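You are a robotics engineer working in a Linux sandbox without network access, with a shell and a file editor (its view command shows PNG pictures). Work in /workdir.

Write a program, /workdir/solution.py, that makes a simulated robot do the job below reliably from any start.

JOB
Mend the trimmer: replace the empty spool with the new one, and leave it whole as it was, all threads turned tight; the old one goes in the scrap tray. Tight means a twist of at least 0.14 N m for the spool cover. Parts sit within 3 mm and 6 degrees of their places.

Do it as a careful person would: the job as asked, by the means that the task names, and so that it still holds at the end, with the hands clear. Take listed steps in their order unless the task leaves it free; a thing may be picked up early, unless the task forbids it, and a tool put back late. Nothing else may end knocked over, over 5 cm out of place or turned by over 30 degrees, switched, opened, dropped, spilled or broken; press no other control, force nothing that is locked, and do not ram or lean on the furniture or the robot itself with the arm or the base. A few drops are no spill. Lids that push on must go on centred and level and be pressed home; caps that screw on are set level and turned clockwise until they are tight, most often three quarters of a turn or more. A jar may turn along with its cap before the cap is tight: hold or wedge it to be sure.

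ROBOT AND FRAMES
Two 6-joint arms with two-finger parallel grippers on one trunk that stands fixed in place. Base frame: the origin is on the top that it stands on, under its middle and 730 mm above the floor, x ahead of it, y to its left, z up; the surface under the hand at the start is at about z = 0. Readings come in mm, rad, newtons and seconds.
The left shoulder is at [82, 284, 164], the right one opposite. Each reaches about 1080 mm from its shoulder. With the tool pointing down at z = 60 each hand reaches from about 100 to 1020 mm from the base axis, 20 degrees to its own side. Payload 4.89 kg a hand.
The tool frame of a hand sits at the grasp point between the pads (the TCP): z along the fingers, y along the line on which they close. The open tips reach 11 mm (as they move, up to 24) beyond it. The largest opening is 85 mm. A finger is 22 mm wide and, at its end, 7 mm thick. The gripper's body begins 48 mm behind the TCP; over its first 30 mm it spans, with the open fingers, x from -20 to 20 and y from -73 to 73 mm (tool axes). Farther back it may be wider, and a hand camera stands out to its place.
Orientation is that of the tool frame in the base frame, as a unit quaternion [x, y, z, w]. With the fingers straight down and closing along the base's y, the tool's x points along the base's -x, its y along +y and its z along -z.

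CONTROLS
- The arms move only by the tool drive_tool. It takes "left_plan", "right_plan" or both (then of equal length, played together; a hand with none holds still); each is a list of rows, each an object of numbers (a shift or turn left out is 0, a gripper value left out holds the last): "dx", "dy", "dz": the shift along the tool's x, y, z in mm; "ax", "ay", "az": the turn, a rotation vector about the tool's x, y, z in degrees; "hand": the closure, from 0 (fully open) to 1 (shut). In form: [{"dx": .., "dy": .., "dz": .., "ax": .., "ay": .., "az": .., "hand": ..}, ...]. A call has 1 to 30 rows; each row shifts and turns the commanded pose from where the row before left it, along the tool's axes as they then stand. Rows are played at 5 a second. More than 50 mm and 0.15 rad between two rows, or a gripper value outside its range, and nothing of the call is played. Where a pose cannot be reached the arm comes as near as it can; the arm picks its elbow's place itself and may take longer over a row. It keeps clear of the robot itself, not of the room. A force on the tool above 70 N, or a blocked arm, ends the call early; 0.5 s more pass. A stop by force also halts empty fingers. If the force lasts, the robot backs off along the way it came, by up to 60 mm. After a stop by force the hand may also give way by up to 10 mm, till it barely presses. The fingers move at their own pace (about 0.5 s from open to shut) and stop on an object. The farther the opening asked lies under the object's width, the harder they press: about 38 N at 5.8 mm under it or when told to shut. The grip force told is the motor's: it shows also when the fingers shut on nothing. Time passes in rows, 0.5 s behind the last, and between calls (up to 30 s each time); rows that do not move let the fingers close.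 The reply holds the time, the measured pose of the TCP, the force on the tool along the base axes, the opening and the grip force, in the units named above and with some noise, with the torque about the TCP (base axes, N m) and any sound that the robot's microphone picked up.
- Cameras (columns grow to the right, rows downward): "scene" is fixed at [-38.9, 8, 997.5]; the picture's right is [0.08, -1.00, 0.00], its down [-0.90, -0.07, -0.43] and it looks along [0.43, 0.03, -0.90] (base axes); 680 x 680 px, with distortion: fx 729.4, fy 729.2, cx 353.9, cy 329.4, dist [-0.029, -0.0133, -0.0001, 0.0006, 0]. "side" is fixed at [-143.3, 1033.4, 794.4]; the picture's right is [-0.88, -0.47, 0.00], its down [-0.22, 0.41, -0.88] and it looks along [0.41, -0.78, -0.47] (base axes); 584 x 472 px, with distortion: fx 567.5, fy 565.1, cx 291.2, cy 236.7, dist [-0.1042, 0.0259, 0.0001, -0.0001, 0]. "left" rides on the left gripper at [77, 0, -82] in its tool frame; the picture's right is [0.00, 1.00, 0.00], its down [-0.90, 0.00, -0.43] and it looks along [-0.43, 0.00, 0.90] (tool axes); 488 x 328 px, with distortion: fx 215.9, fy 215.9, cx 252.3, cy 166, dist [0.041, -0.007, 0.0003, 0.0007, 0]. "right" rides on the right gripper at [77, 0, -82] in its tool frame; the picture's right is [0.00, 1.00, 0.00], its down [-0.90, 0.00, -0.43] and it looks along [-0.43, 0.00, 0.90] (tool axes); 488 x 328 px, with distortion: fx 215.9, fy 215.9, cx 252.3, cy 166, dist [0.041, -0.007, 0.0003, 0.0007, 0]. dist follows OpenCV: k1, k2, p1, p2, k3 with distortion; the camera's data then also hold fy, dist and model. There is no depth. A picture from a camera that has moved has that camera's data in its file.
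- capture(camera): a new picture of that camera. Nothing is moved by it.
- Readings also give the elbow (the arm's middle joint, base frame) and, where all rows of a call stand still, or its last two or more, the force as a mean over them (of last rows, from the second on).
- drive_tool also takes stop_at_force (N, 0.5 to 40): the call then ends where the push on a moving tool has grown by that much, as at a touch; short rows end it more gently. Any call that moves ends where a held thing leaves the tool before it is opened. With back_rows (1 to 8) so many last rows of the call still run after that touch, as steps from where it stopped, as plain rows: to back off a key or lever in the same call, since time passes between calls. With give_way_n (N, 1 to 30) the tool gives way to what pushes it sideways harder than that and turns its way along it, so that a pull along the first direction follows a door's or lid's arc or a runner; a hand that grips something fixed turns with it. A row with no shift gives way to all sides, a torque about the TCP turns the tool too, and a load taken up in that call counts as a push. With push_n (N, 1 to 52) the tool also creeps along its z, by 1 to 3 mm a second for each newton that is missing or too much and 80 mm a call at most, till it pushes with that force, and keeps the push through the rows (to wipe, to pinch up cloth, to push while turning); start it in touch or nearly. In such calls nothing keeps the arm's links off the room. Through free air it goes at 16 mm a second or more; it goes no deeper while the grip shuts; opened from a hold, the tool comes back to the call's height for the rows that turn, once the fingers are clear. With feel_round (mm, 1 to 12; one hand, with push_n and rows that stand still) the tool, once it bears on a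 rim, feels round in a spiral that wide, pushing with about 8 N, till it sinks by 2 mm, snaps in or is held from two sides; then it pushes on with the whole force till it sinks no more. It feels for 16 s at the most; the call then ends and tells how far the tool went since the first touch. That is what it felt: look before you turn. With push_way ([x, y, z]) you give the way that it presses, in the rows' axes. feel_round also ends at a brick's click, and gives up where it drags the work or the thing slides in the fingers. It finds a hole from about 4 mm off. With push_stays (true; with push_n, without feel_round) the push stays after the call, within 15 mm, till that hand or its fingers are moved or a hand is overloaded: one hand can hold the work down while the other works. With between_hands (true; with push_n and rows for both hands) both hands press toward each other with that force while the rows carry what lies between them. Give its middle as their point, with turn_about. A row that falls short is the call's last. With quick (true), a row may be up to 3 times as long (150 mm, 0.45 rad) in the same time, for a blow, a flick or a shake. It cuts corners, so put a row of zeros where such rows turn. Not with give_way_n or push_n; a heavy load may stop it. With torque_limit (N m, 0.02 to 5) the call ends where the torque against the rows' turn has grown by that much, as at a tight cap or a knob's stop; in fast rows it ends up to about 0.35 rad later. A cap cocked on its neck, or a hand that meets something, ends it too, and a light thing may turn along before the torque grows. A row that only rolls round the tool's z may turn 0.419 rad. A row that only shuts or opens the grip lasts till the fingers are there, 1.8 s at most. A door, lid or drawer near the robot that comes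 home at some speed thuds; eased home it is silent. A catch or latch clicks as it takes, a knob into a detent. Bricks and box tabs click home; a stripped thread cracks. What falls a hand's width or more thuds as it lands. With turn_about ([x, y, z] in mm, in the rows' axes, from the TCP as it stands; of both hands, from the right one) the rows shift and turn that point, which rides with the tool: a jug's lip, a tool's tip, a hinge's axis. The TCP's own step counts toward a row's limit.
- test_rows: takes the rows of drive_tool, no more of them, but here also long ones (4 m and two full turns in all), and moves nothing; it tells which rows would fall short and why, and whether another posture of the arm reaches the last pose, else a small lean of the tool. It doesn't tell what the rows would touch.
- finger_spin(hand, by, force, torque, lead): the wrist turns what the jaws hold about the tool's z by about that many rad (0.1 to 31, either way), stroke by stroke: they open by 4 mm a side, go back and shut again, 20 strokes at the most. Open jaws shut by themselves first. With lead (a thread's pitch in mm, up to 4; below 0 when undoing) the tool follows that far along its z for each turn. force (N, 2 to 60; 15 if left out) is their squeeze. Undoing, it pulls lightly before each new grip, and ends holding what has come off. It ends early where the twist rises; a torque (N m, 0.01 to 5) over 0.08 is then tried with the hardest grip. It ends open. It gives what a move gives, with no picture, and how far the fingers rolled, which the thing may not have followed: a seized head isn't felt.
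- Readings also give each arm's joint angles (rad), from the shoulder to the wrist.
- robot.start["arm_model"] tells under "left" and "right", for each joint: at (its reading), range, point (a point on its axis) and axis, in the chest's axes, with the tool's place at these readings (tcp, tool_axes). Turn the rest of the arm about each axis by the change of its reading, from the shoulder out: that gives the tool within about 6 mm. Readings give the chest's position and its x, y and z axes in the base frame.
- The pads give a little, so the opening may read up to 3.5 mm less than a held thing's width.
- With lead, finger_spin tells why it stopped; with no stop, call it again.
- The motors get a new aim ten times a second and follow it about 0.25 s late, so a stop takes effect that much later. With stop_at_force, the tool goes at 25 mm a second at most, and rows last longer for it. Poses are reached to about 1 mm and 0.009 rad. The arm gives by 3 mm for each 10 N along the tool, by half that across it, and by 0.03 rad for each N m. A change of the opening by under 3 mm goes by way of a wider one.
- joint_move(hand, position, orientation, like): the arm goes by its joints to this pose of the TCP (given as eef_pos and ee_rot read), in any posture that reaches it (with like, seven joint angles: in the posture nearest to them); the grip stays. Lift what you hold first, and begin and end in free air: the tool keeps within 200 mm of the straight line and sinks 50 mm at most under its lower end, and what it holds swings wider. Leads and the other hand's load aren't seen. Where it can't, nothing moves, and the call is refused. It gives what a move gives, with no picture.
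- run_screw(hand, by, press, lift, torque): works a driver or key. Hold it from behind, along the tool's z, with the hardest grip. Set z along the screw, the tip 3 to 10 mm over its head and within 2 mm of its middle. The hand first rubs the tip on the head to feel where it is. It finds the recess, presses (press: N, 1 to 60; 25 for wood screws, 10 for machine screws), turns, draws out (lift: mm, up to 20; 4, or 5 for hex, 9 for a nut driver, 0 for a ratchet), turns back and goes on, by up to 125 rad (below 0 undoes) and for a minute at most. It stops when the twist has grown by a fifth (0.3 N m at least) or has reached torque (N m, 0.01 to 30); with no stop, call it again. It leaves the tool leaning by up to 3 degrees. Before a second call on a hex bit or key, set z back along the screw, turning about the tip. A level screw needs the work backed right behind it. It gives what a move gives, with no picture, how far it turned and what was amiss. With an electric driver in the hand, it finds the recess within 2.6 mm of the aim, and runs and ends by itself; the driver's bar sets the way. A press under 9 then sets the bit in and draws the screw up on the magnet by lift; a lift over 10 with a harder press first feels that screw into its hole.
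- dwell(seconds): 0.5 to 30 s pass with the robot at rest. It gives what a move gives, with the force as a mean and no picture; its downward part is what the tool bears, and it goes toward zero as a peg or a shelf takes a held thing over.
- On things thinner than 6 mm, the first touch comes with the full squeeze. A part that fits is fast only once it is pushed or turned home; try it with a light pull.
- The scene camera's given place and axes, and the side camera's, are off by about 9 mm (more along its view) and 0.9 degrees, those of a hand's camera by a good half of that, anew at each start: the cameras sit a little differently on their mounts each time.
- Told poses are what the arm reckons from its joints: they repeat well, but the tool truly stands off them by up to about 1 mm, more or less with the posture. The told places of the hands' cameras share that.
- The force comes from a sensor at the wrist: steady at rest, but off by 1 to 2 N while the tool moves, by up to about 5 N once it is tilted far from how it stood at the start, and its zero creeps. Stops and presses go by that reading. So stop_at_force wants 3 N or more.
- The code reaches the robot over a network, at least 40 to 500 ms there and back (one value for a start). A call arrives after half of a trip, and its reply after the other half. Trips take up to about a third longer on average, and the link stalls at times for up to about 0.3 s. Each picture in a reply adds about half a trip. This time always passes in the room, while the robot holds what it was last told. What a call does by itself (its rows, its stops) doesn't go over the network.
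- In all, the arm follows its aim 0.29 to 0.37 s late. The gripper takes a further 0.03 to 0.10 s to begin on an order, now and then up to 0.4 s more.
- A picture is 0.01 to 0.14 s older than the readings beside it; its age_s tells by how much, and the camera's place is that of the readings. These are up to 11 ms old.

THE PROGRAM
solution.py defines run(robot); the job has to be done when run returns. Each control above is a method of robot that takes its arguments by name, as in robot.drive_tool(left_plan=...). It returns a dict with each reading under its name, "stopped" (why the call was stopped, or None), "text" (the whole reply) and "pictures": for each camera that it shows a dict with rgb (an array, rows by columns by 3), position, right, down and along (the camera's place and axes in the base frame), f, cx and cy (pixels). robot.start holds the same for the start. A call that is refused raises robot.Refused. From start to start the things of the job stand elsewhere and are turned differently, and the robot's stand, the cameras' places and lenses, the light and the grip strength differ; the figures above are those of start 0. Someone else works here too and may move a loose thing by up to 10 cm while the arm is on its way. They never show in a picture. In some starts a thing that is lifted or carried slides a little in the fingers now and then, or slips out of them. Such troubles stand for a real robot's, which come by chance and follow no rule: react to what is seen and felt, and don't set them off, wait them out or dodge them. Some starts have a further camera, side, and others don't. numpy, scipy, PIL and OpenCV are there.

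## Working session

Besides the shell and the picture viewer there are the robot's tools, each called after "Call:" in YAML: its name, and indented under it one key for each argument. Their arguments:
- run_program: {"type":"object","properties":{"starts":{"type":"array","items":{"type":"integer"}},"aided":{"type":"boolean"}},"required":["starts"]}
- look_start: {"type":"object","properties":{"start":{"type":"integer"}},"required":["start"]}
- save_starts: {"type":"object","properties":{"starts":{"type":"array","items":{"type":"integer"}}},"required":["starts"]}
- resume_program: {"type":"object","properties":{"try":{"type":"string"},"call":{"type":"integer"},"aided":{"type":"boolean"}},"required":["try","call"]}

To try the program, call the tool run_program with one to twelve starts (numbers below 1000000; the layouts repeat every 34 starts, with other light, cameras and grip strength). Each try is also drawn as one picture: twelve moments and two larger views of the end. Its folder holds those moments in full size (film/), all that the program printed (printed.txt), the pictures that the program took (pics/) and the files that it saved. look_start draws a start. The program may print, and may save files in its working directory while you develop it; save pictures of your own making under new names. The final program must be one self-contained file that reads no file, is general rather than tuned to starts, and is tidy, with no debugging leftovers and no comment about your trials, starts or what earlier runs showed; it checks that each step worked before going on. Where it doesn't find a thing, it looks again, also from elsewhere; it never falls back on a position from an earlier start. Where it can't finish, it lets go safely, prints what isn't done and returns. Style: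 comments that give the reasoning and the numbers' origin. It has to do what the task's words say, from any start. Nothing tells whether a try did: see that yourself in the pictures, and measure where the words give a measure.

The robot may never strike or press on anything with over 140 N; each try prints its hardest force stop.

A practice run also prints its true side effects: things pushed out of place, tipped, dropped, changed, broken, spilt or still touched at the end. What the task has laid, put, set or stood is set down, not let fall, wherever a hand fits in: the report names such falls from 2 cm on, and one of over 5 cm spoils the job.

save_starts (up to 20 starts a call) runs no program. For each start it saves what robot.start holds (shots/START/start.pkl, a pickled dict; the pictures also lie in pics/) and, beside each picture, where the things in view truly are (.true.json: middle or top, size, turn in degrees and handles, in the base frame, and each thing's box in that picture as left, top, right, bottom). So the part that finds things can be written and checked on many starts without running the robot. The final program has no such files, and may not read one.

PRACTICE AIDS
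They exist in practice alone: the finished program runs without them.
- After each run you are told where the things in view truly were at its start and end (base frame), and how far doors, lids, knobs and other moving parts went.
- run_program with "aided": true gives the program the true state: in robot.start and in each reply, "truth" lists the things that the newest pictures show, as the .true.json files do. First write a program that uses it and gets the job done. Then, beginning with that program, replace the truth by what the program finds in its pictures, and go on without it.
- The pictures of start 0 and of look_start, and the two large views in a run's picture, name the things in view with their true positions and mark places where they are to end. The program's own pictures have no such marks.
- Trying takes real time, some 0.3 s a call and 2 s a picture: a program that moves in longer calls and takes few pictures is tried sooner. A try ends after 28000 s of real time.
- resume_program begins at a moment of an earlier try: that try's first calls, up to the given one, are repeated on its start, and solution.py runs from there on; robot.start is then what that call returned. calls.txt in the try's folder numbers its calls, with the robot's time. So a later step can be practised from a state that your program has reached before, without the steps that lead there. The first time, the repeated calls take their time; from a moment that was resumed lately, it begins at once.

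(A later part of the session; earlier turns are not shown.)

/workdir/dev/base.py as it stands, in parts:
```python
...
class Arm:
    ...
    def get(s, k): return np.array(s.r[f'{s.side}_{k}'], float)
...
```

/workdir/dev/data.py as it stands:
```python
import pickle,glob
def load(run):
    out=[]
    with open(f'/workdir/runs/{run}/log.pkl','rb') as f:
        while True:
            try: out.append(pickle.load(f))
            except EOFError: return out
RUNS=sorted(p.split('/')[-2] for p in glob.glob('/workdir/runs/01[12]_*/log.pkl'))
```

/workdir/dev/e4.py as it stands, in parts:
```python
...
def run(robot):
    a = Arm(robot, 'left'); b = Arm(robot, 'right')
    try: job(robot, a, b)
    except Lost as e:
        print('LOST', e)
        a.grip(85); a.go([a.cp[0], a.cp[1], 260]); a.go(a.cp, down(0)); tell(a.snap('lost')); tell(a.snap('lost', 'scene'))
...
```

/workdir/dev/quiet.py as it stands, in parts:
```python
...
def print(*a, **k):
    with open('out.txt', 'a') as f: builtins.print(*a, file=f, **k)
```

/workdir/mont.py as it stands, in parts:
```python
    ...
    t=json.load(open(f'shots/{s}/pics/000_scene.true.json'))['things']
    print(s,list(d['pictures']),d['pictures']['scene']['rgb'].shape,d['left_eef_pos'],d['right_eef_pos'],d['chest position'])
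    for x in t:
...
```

```bash
cd /workdir
cat > dev/vis.py <<'E'
import cv2
import numpy as np
from scipy.spatial.transform import Rotation as Rot

UP = np.array([0.0, 0.0, 1.0])

def rot(vector):
    return Rot.from_rotvec(vector).as_matrix()

def unit(v):
    return v / np.maximum(np.linalg.norm(v, axis=-1, keepdims=True), 1e-9)

class Shape:
    def __init__(self, drums, rims=(), square=None, solid=True):
        self.drums, self.solid = drums, solid
        self.height = max(z1 for _, _, z1 in drums)
        self.radius = max(r for r, _, _ in drums)
        points, tangents, facing, ids = [], [], [], []
        for k, (r, z) in enumerate(rims):
            a = np.linspace(0, 2 * np.pi, int(np.clip(r * 1.2, 20, 48)), endpoint=False) + 0.3 * k
            points += [np.c_[r * np.cos(a), r * np.sin(a), z + 0 * a]]
            tangents += [np.c_[-np.sin(a), np.cos(a), 0 * a]]
            facing += [np.zeros((len(a), 3))]
            ids += [k] * len(a)
        if square:
            half, top = square
            for k in range(4):
                out, along, _ = rot(UP * k * np.pi / 2).T
                for z, side in ((0, out), (top, -out)):
                    points += [out * half + UP * z + np.outer(np.linspace(-0.88, 0.88, 16), along * half)]
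                    tangents += [np.tile(along, (16, 1))]
                    facing += [np.tile(side, (16, 1))]
                    ids += [100 + (z > 0)] * 16
        self.points, self.tangents, self.facing = (np.vstack(x).astype(np.float32) for x in (points, tangents, facing))
        self.limbs = np.array([(r, z, side) for r, z0, z1 in drums for side in (-1, 1)
                               for z in np.arange(z0 + 2.5, z1 - 2, 4)], np.float32)
        self.ids = np.array(ids + [200] * len(self.limbs))

    def hides(self, points, eye):
        """points and eye in own frame"""
        d = eye - points
        dz = np.where(np.abs(d[..., 2]) < 1e-3, 1e-3, d[..., 2])
        nearest = -(points[..., 0] * d[..., 0] + points[..., 1] * d[..., 1]) / (d[..., 0] ** 2 + d[..., 1] ** 2 + 1e-6)
        hidden = np.zeros(d.shape[:-1], bool)
        for r, z0, z1 in self.drums:
            a, b = (z0 + 0.3 - points[..., 2]) / dz, (z1 - 0.3 - points[..., 2]) / dz
            first, last = np.maximum(np.minimum(a, b), 0), np.minimum(np.maximum(a, b), 1)
            t = np.clip(nearest, first, last)
            hidden |= (first < last) & (np.hypot(points[..., 0] + t * d[..., 0], points[..., 1] + t * d[..., 1]) < r - 0.3)
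        return hidden

    def edges(self, eye):
        """eye (n, 3) in own frame -> points, tangents (n, m, 3), shown (n, m)"""
        eye = eye.astype(np.float32)[:, None]
        r, z, side = self.limbs.T
        a = np.arctan2(eye[..., 1], eye[..., 0]) + side * np.arccos(np.minimum(r / (np.hypot(eye[..., 0], eye[..., 1]) + 1e-3), 1))
        limbs = np.stack([r * np.cos(a), r * np.sin(a), z + 0 * a], -1)
        points = np.concatenate([np.broadcast_to(self.points, (len(eye),) + self.points.shape), limbs], 1)
        tangents = np.vstack([self.tangents, np.tile(UP, (len(r), 1))]).astype(np.float32)
        shown = np.concatenate([((eye - self.points) * self.facing).sum(-1) >= 0,
                                np.hypot(eye[..., 0], eye[..., 1]) > r + 0.2 * np.abs(eye[..., 2] - z)], 1)
        if self.solid:
            shown &= ~self.hides(points, eye)
        return points, tangents, shown

class View:
    def __init__(self, pic, mount=np.zeros(6)):
        self.f, self.c = pic['f'], np.array([pic['cx'], pic['cy']])
        K = np.array([[pic['f'], 0, pic['cx']], [0, pic.get('fy', pic['f']), pic['cy']], [0, 0, 1]])
        K2 = K.copy(); K2[1, 1] = self.f
        rgb = np.asarray(pic['rgb'], np.float32)
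        size = rgb.shape[1::-1]
        mx, my = cv2.initUndistortRectifyMap(K, np.asarray(pic.get('dist', np.zeros(5)), float), None, K2, size, cv2.CV_32FC1)
        self.rgb = cv2.remap(rgb, mx, my, cv2.INTER_CUBIC, borderMode=cv2.BORDER_REPLICATE)
        self.open = (mx > 3) & (mx < size[0] - 4) & (my > 3) & (my < size[1] - 4)
        self.told = np.array(pic['position'], float), Rot.from_matrix(np.c_[pic['right'], pic['down'], pic['along']]).as_matrix()
        self.remount(mount)
        soft = np.log(np.maximum(cv2.GaussianBlur(self.rgb, (0, 0), 1.4), 0) + 10)
        light = np.log(np.maximum(cv2.GaussianBlur(self.rgb.mean(2), (0, 0), 0.7), 0) + 10)
        self.tint = np.dstack([soft[..., 0] - soft[..., 1], soft[..., 2] - soft[..., 1]])
        self.light = light
        f = np.dstack([light, 1.5 * self.tint])
        self.gx, self.gy = cv2.Sobel(f, -1, 1, 0) / 8, cv2.Sobel(f, -1, 0, 1) / 8
        self.grain = float(np.sqrt(np.percentile((self.gx ** 2 + self.gy ** 2).sum(2), 30))) + 0.002
        self.maps = {}

    def remount(self, mount):
        self.eye, self.axes = self.told[0] + self.told[1] @ mount[:3], self.told[1] @ rot(mount[3:])

    def project(self, points):
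        q = (points - self.eye) @ self.axes
        return q[..., :2] / np.maximum(q[..., 2:], 1) * self.f + self.c

    def outline(self, shape, p, R):
        """p (n,3), R (n,3,3) -> own points, pixel, normals, shown"""
        points, tangents, shown = shape.edges(np.einsum('nij,ni->nj', R, self.eye - p))
        M = (np.swapaxes(R, 1, 2) @ self.axes).astype(np.float32)
        q = points @ M + ((p - self.eye) @ self.axes).astype(np.float32)[:, None]
        t = tangents @ M
        xy = q[..., :2] / np.maximum(q[..., 2:], 1)
        t = t[..., :2] - xy * t[..., 2:]
        length = np.hypot(t[..., 0], t[..., 1]) + 1e-6
        px = xy * np.float32(self.f) + self.c.astype(np.float32)
        shown &= (q[..., 2] > 10) & (length > 0.25)
        return points, px, np.stack([t[..., 1], -t[..., 0]], -1) / length[..., None], shown

def sample(image, px):
    flat = px.reshape(-1, px.shape[-2], 2).astype(np.float32)
    return cv2.remap(image, flat, None, cv2.INTER_LINEAR).reshape(px.shape[:-1] + image.shape[2:])

def edge_offsets(view, px, normal, reach):
    s = np.arange(-2 * reach - 1, 2 * reach + 1.01, 0.5)
    along = normal[:, ::-1] * [1, -1]
    gx = gy = 0
    for k in (-1.5, 0, 1.5):
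        at = (px + k * along)[:, None] + s[:, None] * normal[:, None]
        gx, gy = gx + sample(view.gx, at) / 3, gy + sample(view.gy, at) / 3
    across = ((gx * normal[:, None, :1] + gy * normal[:, None, 1:]) ** 2).sum(-1)
    power = np.sqrt(np.maximum(2 * across - (gx ** 2 + gy ** 2).sum(-1), 0))
    a, b, c = power[:, :-2], power[:, 1:-1], power[:, 2:]
    k = np.argmax(((b > a) & (b >= c)) * np.sqrt(b) * np.exp(-0.5 * (s[1:-1] / reach) ** 2), 1)
    a, b, c = (x[np.arange(len(k)), k] for x in (a, b, c))
    peak = (b > a) & (b >= c)
    return s[k + 1] + peak * 0.25 * (c - a) / np.maximum(2 * b - a - c, 1e-9), peak * b ** 2 / (b ** 2 + (2.5 * view.grain) ** 2)

def refine(shape, p, R, views, spread, frame=np.eye(3), mount=None, reaches=(4, 3, 2, 1.5, 1.2, 1, 1)):
    spread = np.r_[spread, np.zeros(6) if mount is None else [5, 5, 5, .015, .015, .015]]
    free = np.flatnonzero(spread)
    x = np.zeros(12)
    middle = p + R[:, 2] * shape.height / 2
    def pose(x):
        if mount is not None:
            for v in views: v.remount(mount + x[6:])
        turn = rot(frame @ x[3:6])
        return middle + frame @ x[:3] + turn @ (p - middle), turn @ R
    for reach in reaches:
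        q, Q = pose(x)
        found = []
        for v in views:
            own, px, n, shown = (a[0] for a in v.outline(shape, q[None], Q[None]))
            shown &= sample(v.open.astype(np.float32), px[None])[0] > 0.99
            if shown.any():
                found.append((v, own[shown], px[shown], n[shown], *edge_offsets(v, px[shown], n[shown], reach), shape.ids[shown]))
        if not found:
            break
        J = []
        for k in free:
            q, Q = pose(x + 1e-2 * spread * (np.arange(12) == k))
            J.append(np.concatenate([((v.project(own @ Q.T + q) - px) * n).sum(1) for v, own, px, n, *_ in found]) / 1e-2)
        J = np.array(J).T
        miss, trust = (np.concatenate([f[k] for f in found]) for k in (4, 5))
        step = np.zeros(len(free))
        for _ in range(4):
            w = trust / (1 + ((miss - J @ step) / (0.5 * reach)) ** 2) ** 2
            step = np.linalg.solve(J.T * w @ J + np.eye(len(free)), J.T * w @ miss - x[free] / spread[free])
        x[free] += step * spread[free]
    return *pose(x), x[6:] + (0 if mount is None else mount), found
E
cat > dev/t1.py <<'E'
from vis import *
from data import *
np.set_printoptions(precision=2,suppress=True,linewidth=200)
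def tr(c,name):
    for t in c['truth']:
        if t['name']==name and 'centre' in t: return t
def draw(v,shape,p,R,box=None,s=4,im=None):
    _,px,n,sh=(a[0] for a in v.outline(shape,p[None],R[None]))
    if im is None: im=cv2.resize(np.clip(v.rgb*200/np.percentile(v.rgb,97),0,255).astype(np.uint8)[:,:,::-1],None,fx=s,fy=s,interpolation=cv2.INTER_CUBIC)
    for q in px[sh]: cv2.circle(im,tuple(int(round(c)) for c in (q+.5)*s-.5),1,(255,0,255),-1)
    if box: im=im[box[1]*s:box[3]*s,box[0]*s:box[2]*s]
    return im
WHOLE=Shape([(48,54,88),(51.5,79,91),(28,91,111),(20,111,136)],[(51.5,79),(51.5,91),(28,111),(20,136)],square=(60,16))
if __name__=='__main__':
  ims=[]
  for r in RUNS:
    L=load(r); cs=[c for t,c,_ in L if t in('calib',)]
    vs=[View(c['pictures']['left']) for c in cs]
    p0=np.r_[tr(cs[0],'bump button')['centre'][:2],12.]
    p,R,m,f=refine(WHOLE,p0,np.eye(3),vs,[5,5,0,0,0,.05],mount=np.zeros(6),reaches=(8,8,6,5,4,3,2,1.5,1.2,1,1))
    res=np.concatenate([x[4] for x in f]);w=np.concatenate([x[5] for x in f]);ids=np.concatenate([x[6] for x in f])
    print(r,p-p0,m[:3],np.degrees(m[3:]),'grain %.3f'%vs[0].grain,np.array([np.median(res[(ids==k)&(w>.3)]) for k in (0,1,2,3,100,101)]),'%.2f'%np.median(abs(res)))
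    if r in('012_start5','012_start3'): ims+=[draw(vs[k],WHOLE,p,R,(180,60,330,220)) for k in (0,1,2)]
  cv2.imwrite('../view/a.png',np.vstack([np.hstack(ims[:3]),np.hstack(ims[3:])]))
E
sed -i "s/01\[12\]_/01[123]_/" dev/data.py; cd dev; time python3 t1.py
```

```text
011_start1 [ 0.01 -0.5   0.  ] [ 1.22  4.   -5.25] [ 0.04  0.03 -0.18] grain 0.015 [ 0.69 -0.6  -0.48  0.02  0.38  0.03] 0.72
011_start4 [0.5  0.57 0.  ] [ 3.69  1.53 -3.66] [-0.21  0.27 -0.18] grain 0.009 [ 0.35 -0.88 -0.09  0.17  0.28 -0.23] 0.68
011_start8 [-0.46  0.34  0.  ] [-1.84  2.72  0.48] [0.02 0.1  0.1 ] grain 0.009 [-0.13 -0.12  0.56  0.3   0.05 -0.62] 0.55
012_start10 [-0.25  0.04  0.  ] [-1.02  0.85  2.71] [-0.23 -0.18 -0.16] grain 0.010 [ 0.75 -0.53 -0.3   0.1   0.15 -0.11] 0.62
012_start11 [0.08 0.75 0.  ] [2.27 5.04 3.7 ] [-0.31  0.1  -0.22] grain 0.009 [ 0.46 -0.64 -0.43  0.08 -0.01 -0.14] 0.66
012_start2 [ 0.32 -0.17  0.  ] [ 1.52 -0.63 -6.27] [-0.06 -0.44 -0.38] grain 0.009 [ 0.2  -1.05  0.11  0.27  0.09  0.01] 0.72
012_start3 [-0.93  0.22  0.  ] [ 1.51 -2.42 -4.25] [ 0.55 -0.42 -0.4 ] grain 0.015 [ 0.37 -1.03 -0.12 -0.    0.41  0.05] 0.77
012_start5 [ 0.39 -0.01  0.  ] [ 2.37  4.18 -4.04] [ 0.57 -0.08 -0.25] grain 0.008 [-0.1  -0.07  0.5  -0.51  0.16 -0.7 ] 0.43
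012_start6 [-0.47  0.47  0.  ] [ 4.99  4.36 -4.52] [ 0.34 -0.13 -0.38] grain 0.011 [ 0.38 -0.94 -0.38  0.06  0.05 -0.25] 0.62
012_start7 [-0.83  0.64  0.  ] [ -3.     1.52 -10.83] [-0.28 -0.34 -0.08] grain 0.010 [ 0.01 -0.21  0.59  0.35  0.23 -0.39] 0.62
012_start9 [-0.74 -0.43  0.  ] [  6.68   1.21 -23.4 ] [ 0.06  0.22 -0.14] grain 0.012 [ 0.1  -0.35  0.55  0.37 -0.13 -0.15] 0.64
013_start12 [-0.3   1.66  0.  ] [ 5.44  3.48 -6.51] [-0.04 -0.12 -0.3 ] grain 0.011 [-0.02 -0.04  0.49 -0.66  0.07 -0.37] 0.51
013_start13 [0.19 1.   0.  ] [ 2.79  2.69 -1.13] [-0.73 -0.57 -0.53] grain 0.012 [ 0.2  -0.96  0.24  0.14  0.18  0.16] 0.69
013_start14 [-0.77 -0.46  0.  ] [ 2.74  3.08 -5.8 ] [ 0.44  0.26 -0.13] grain 0.009 [ 0.05 -0.08  0.12  0.06  0.14 -0.51] 0.55
013_start15 [ 0.29 -0.25  0.  ] [-3.81  2.47  1.35] [-0.02 -0.01  0.02] grain 0.012 [ 0.36 -0.84 -0.02  0.15  0.52  0.22] 0.70
013_start16 [-0.39  0.16  0.  ] [-4.44  5.11 -6.04] [ 0.34 -0.17  0.16] grain 0.014 [ 0.09 -0.03  0.29  0.39  0.38 -0.44] 0.63
013_start17 [0.42 0.22 0.  ] [  0.84   2.12 -13.6 ] [ 0.09 -0.13 -0.23] grain 0.013 [ 0.95 -0.5  -0.27  0.14  0.47  0.01] 0.58
013_start18 [-0.35 -0.57  0.  ] [ 2.43  2.32 -4.36] [ 0.12  0.26 -0.05] grain 0.011 [ 0.25 -0.94  0.67  0.29  0.41  0.29] 0.79
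013_start19 [-0.55  0.13  0.  ] [1.72 3.62 0.16] [ 0.05 -0.11 -0.22] grain 0.011 [ 0.56 -0.72 -0.37 -0.01  0.4  -0.03] 0.57
013_start20 [-0.4   0.65  0.  ] [ 2.4   2.64 -0.35] [-0.19 -0.09 -0.33] grain 0.010 [ 0.76 -0.52 -0.32  0.1  -0.05 -0.12] 0.60
013_start21 [-0.15  0.81  0.  ] [-0.84 -5.23  2.01] [-0.55  0.45  0.11] grain 0.008 [ 0.04 -0.06  0.36 -0.08 -0.05 -0.58] 0.50
013_start22 [-0.18  0.25  0.  ] [ 1.77  4.44 -6.55] [-0.52 -0.43 -0.29] grain 0.015 [-0.03 -0.11  0.47  0.51  0.07 -0.69] 0.50
013_start23 [-0.53  0.39  0.  ] [ -3.97   1.32 -12.25] [0.2  0.08 0.22] grain 0.011 [ 0.   -0.02  0.12  0.05  0.13 -0.41] 0.55
real	0m5.566s
user	0m4.276s
sys	0m0.926s
```

View /workdir/view/a.png

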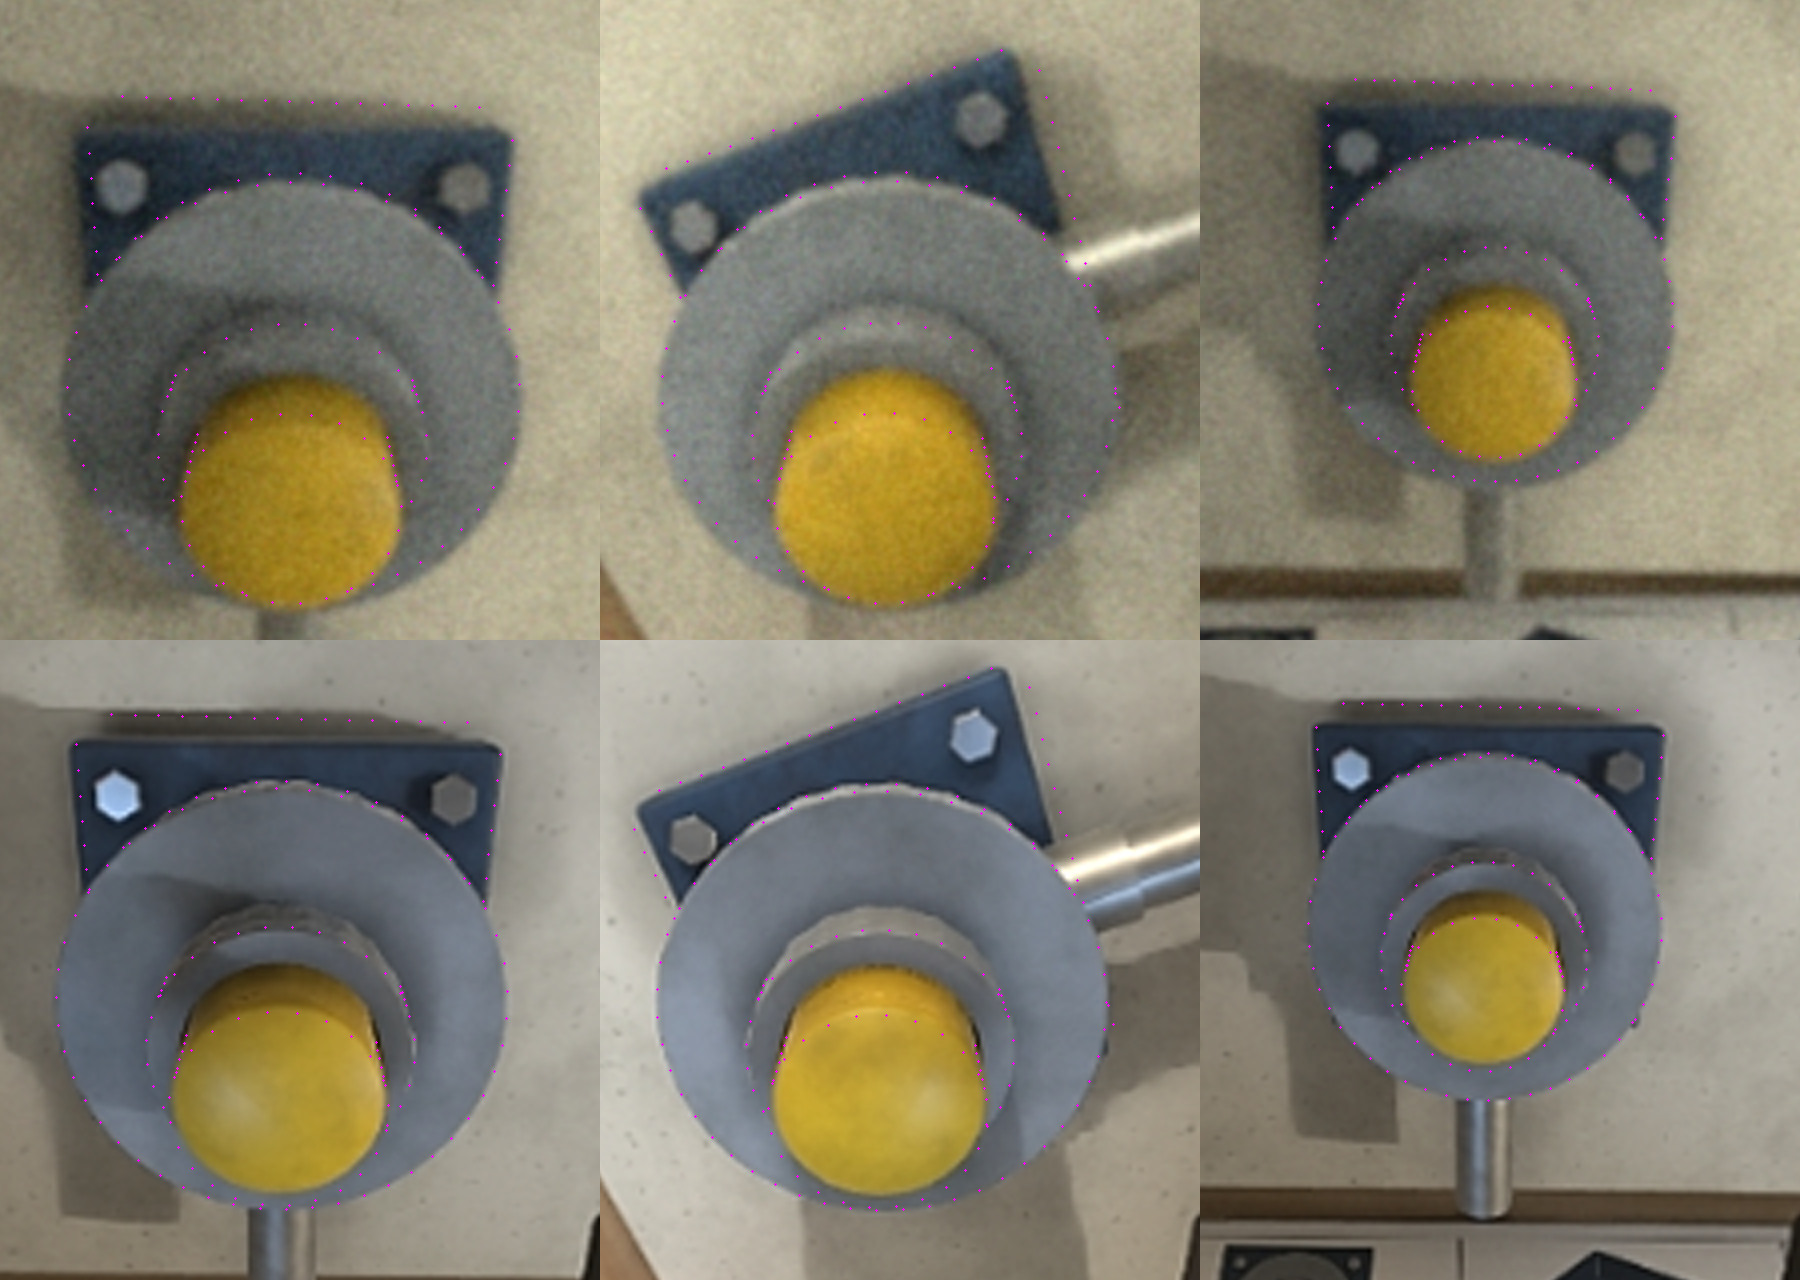

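```bash
cd /workdir; ls; ls dev runs; cat dev/vis.py
```

```text
dev
mont.py
pics
runs
shots
solution.py
start0
view
dev:
base.py
data.py
e1.py
e2.py
e3.py
e4.py
events.py
pr.sh
quiet.py
sheet.py
t1.py
vis.py

runs:
003_start0
004_start0
005_start0
006_start0
007_start0
008_start0
009_start0
010_start0
011_start1
011_start4
011_start8
012_start10
012_start11
012_start2
012_start3
012_start5
012_start6
012_start7
012_start9
013_start12
013_start13
013_start14
013_start15
013_start16
013_start17
013_start18
013_start19
013_start20
013_start21
013_start22
013_start23
import cv2
import numpy as np
from scipy.spatial.transform import Rotation as Rot

UP = np.array([0.0, 0.0, 1.0])

def rot(vector):
    return Rot.from_rotvec(vector).as_matrix()

def unit(v):
    return v / np.maximum(np.linalg.norm(v, axis=-1, keepdims=True), 1e-9)

class Shape:
    def __init__(self, drums, rims=(), square=None, solid=True):
        self.drums, self.solid = drums, solid
        self.height = max(z1 for _, _, z1 in drums)
        self.radius = max(r for r, _, _ in drums)
        points, tangents, facing, ids = [], [], [], []
        for k, (r, z) in enumerate(rims):
            a = np.linspace(0, 2 * np.pi, int(np.clip(r * 1.2, 20, 48)), endpoint=False) + 0.3 * k
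            points += [np.c_[r * np.cos(a), r * np.sin(a), z + 0 * a]]
            tangents += [np.c_[-np.sin(a), np.cos(a), 0 * a]]
            facing += [np.zeros((len(a), 3))]
            ids += [k] * len(a)
        if square:
            half, top = square
            for k in range(4):
                out, along, _ = rot(UP * k * np.pi / 2).T
                for z, side in ((0, out), (top, -out)):
                    points += [out * half + UP * z + np.outer(np.linspace(-0.88, 0.88, 16), along * half)]
                    tangents += [np.tile(along, (16, 1))]
                    facing += [np.tile(side, (16, 1))]
                    ids += [100 + (z > 0)] * 16
        self.points, self.tangents, self.facing = (np.vstack(x).astype(np.float32) for x in (points, tangents, facing))
        self.limbs = np.array([(r, z, side) for r, z0, z1 in drums for side in (-1, 1)
                               for z in np.arange(z0 + 2.5, z1 - 2, 4)], np.float32)
        self.ids = np.array(ids + [200] * len(self.limbs))

    def hides(self, points, eye):
        """points and eye in own frame"""
        d = eye - points
        dz = np.where(np.abs(d[..., 2]) < 1e-3, 1e-3, d[..., 2])
        nearest = -(points[..., 0] * d[..., 0] + points[..., 1] * d[..., 1]) / (d[..., 0] ** 2 + d[..., 1] ** 2 + 1e-6)
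        hidden = np.zeros(d.shape[:-1], bool)
        for r, z0, z1 in self.drums:
            a, b = (z0 + 0.3 - points[..., 2]) / dz, (z1 - 0.3 - points[..., 2]) / dz
            first, last = np.maximum(np.minimum(a, b), 0), np.minimum(np.maximum(a, b), 1)
            t = np.clip(nearest, first, last)
            hidden |= (first < last) & (np.hypot(points[..., 0] + t * d[..., 0], points[..., 1] + t * d[..., 1]) < r - 0.3)
        return hidden

    def edges(self, eye):
        """eye (n, 3) in own frame -> points, tangents (n, m, 3), shown (n, m)"""
        eye = eye.astype(np.float32)[:, None]
        r, z, side = self.limbs.T
        a = np.arctan2(eye[..., 1], eye[..., 0]) + side * np.arccos(np.minimum(r / (np.hypot(eye[..., 0], eye[..., 1]) + 1e-3), 1))
        limbs = np.stack([r * np.cos(a), r * np.sin(a), z + 0 * a], -1)
        points = np.concatenate([np.broadcast_to(self.points, (len(eye),) + self.points.shape), limbs], 1)
        tangents = np.vstack([self.tangents, np.tile(UP, (len(r), 1))]).astype(np.float32)
        shown = np.concatenate([((eye - self.points) * self.facing).sum(-1) >= 0,
                                np.hypot(eye[..., 0], eye[..., 1]) > r + 0.2 * np.abs(eye[..., 2] - z)], 1)
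        if self.solid:
            shown &= ~self.hides(points, eye)
        return points, tangents, shown

class View:
    def __init__(self, pic, mount=np.zeros(6)):
        self.f, self.c = pic['f'], np.array([pic['cx'], pic['cy']])
        K = np.array([[pic['f'], 0, pic['cx']], [0, pic.get('fy', pic['f']), pic['cy']], [0, 0, 1]])
        K2 = K.copy(); K2[1, 1] = self.f
        rgb = np.asarray(pic['rgb'], np.float32)
        size = rgb.shape[1::-1]
        mx, my = cv2.initUndistortRectifyMap(K, np.asarray(pic.get('dist', np.zeros(5)), float), None, K2, size, cv2.CV_32FC1)
        self.rgb = cv2.remap(rgb, mx, my, cv2.INTER_CUBIC, borderMode=cv2.BORDER_REPLICATE)
        self.open = (mx > 3) & (mx < size[0] - 4) & (my > 3) & (my < size[1] - 4)
        self.told = np.array(pic['position'], float), Rot.from_matrix(np.c_[pic['right'], pic['down'], pic['along']]).as_matrix()
        self.remount(mount)
        soft = np.log(np.maximum(cv2.GaussianBlur(self.rgb, (0, 0), 1.4), 0) + 10)
        light = np.log(np.maximum(cv2.GaussianBlur(self.rgb.mean(2), (0, 0), 0.7), 0) + 10)
        self.tint = np.dstack([soft[..., 0] - soft[..., 1], soft[..., 2] - soft[..., 1]])
        self.light = light
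        f = np.dstack([light, 1.5 * self.tint])
        self.gx, self.gy = cv2.Sobel(f, -1, 1, 0) / 8, cv2.Sobel(f, -1, 0, 1) / 8
        self.grain = float(np.sqrt(np.percentile((self.gx ** 2 + self.gy ** 2).sum(2), 30))) + 0.002
        self.maps = {}

    def remount(self, mount):
        self.eye, self.axes = self.told[0] + self.told[1] @ mount[:3], self.told[1] @ rot(mount[3:])

    def project(self, points):
        q = (points - self.eye) @ self.axes
        return q[..., :2] / np.maximum(q[..., 2:], 1) * self.f + self.c

    def outline(self, shape, p, R):
        """p (n,3), R (n,3,3) -> own points, pixel, normals, shown"""
        points, tangents, shown = shape.edges(np.einsum('nij,ni->nj', R, self.eye - p))
        M = (np.swapaxes(R, 1, 2) @ self.axes).astype(np.float32)
        q = points @ M + ((p - self.eye) @ self.axes).astype(np.float32)[:, None]
        t = tangents @ M
        xy = q[..., :2] / np.maximum(q[..., 2:], 1)
        t = t[..., :2] - xy * t[..., 2:]
        length = np.hypot(t[..., 0], t[..., 1]) + 1e-6
        px = xy * np.float32(self.f) + self.c.astype(np.float32)
        shown &= (q[..., 2] > 10) & (length > 0.25)
        return points, px, np.stack([t[..., 1], -t[..., 0]], -1) / length[..., None], shown

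def sample(image, px):
    flat = px.reshape(-1, px.shape[-2], 2).astype(np.float32)
    return cv2.remap(image, flat, None, cv2.INTER_LINEAR).reshape(px.shape[:-1] + image.shape[2:])

def edge_offsets(view, px, normal, reach):
    s = np.arange(-2 * reach - 1, 2 * reach + 1.01, 0.5)
    along = normal[:, ::-1] * [1, -1]
    gx = gy = 0
    for k in (-1.5, 0, 1.5):
        at = (px + k * along)[:, None] + s[:, None] * normal[:, None]
        gx, gy = gx + sample(view.gx, at) / 3, gy + sample(view.gy, at) / 3
    across = ((gx * normal[:, None, :1] + gy * normal[:, None, 1:]) ** 2).sum(-1)
    power = np.sqrt(np.maximum(2 * across - (gx ** 2 + gy ** 2).sum(-1), 0))
    a, b, c = power[:, :-2], power[:, 1:-1], power[:, 2:]
    k = np.argmax(((b > a) & (b >= c)) * np.sqrt(b) * np.exp(-0.5 * (s[1:-1] / reach) ** 2), 1)
    a, b, c = (x[np.arange(len(k)), k] for x in (a, b, c))
    peak = (b > a) & (b >= c)
    return s[k + 1] + peak * 0.25 * (c - a) / np.maximum(2 * b - a - c, 1e-9), peak * b ** 2 / (b ** 2 + (2.5 * view.grain) ** 2)

def refine(shape, p, R, views, spread, frame=np.eye(3), mount=None, reaches=(4, 3, 2, 1.5, 1.2, 1, 1)):
    spread = np.r_[spread, np.zeros(6) if mount is None else [5, 5, 5, .015, .015, .015]]
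    free = np.flatnonzero(spread)
    x = np.zeros(12)
    middle = p + R[:, 2] * shape.height / 2
    def pose(x):
        if mount is not None:
            for v in views: v.remount(mount + x[6:])
        turn = rot(frame @ x[3:6])
        return middle + frame @ x[:3] + turn @ (p - middle), turn @ R
    for reach in reaches:
        q, Q = pose(x)
        found = []
        for v in views:
            own, px, n, shown = (a[0] for a in v.outline(shape, q[None], Q[None]))
            shown &= sample(v.open.astype(np.float32), px[None])[0] > 0.99
            if shown.any():
                found.append((v, own[shown], px[shown], n[shown], *edge_offsets(v, px[shown], n[shown], reach), shape.ids[shown]))
        if not found:
            break
        J = []
        for k in free:
            q, Q = pose(x + 1e-2 * spread * (np.arange(12) == k))
            J.append(np.concatenate([((v.project(own @ Q.T + q) - px) * n).sum(1) for v, own, px, n, *_ in found]) / 1e-2)
        J = np.array(J).T
        miss, trust = (np.concatenate([f[k] for f in found]) for k in (4, 5))
        step = np.zeros(len(free))
        for _ in range(4):
            w = trust / (1 + ((miss - J @ step) / (0.5 * reach)) ** 2) ** 2
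            step = np.linalg.solve(J.T * w @ J + np.eye(len(free)), J.T * w @ miss - x[free] / spread[free])
        x[free] += step * spread[free]
    return *pose(x), x[6:] + (0 if mount is None else mount), found
```

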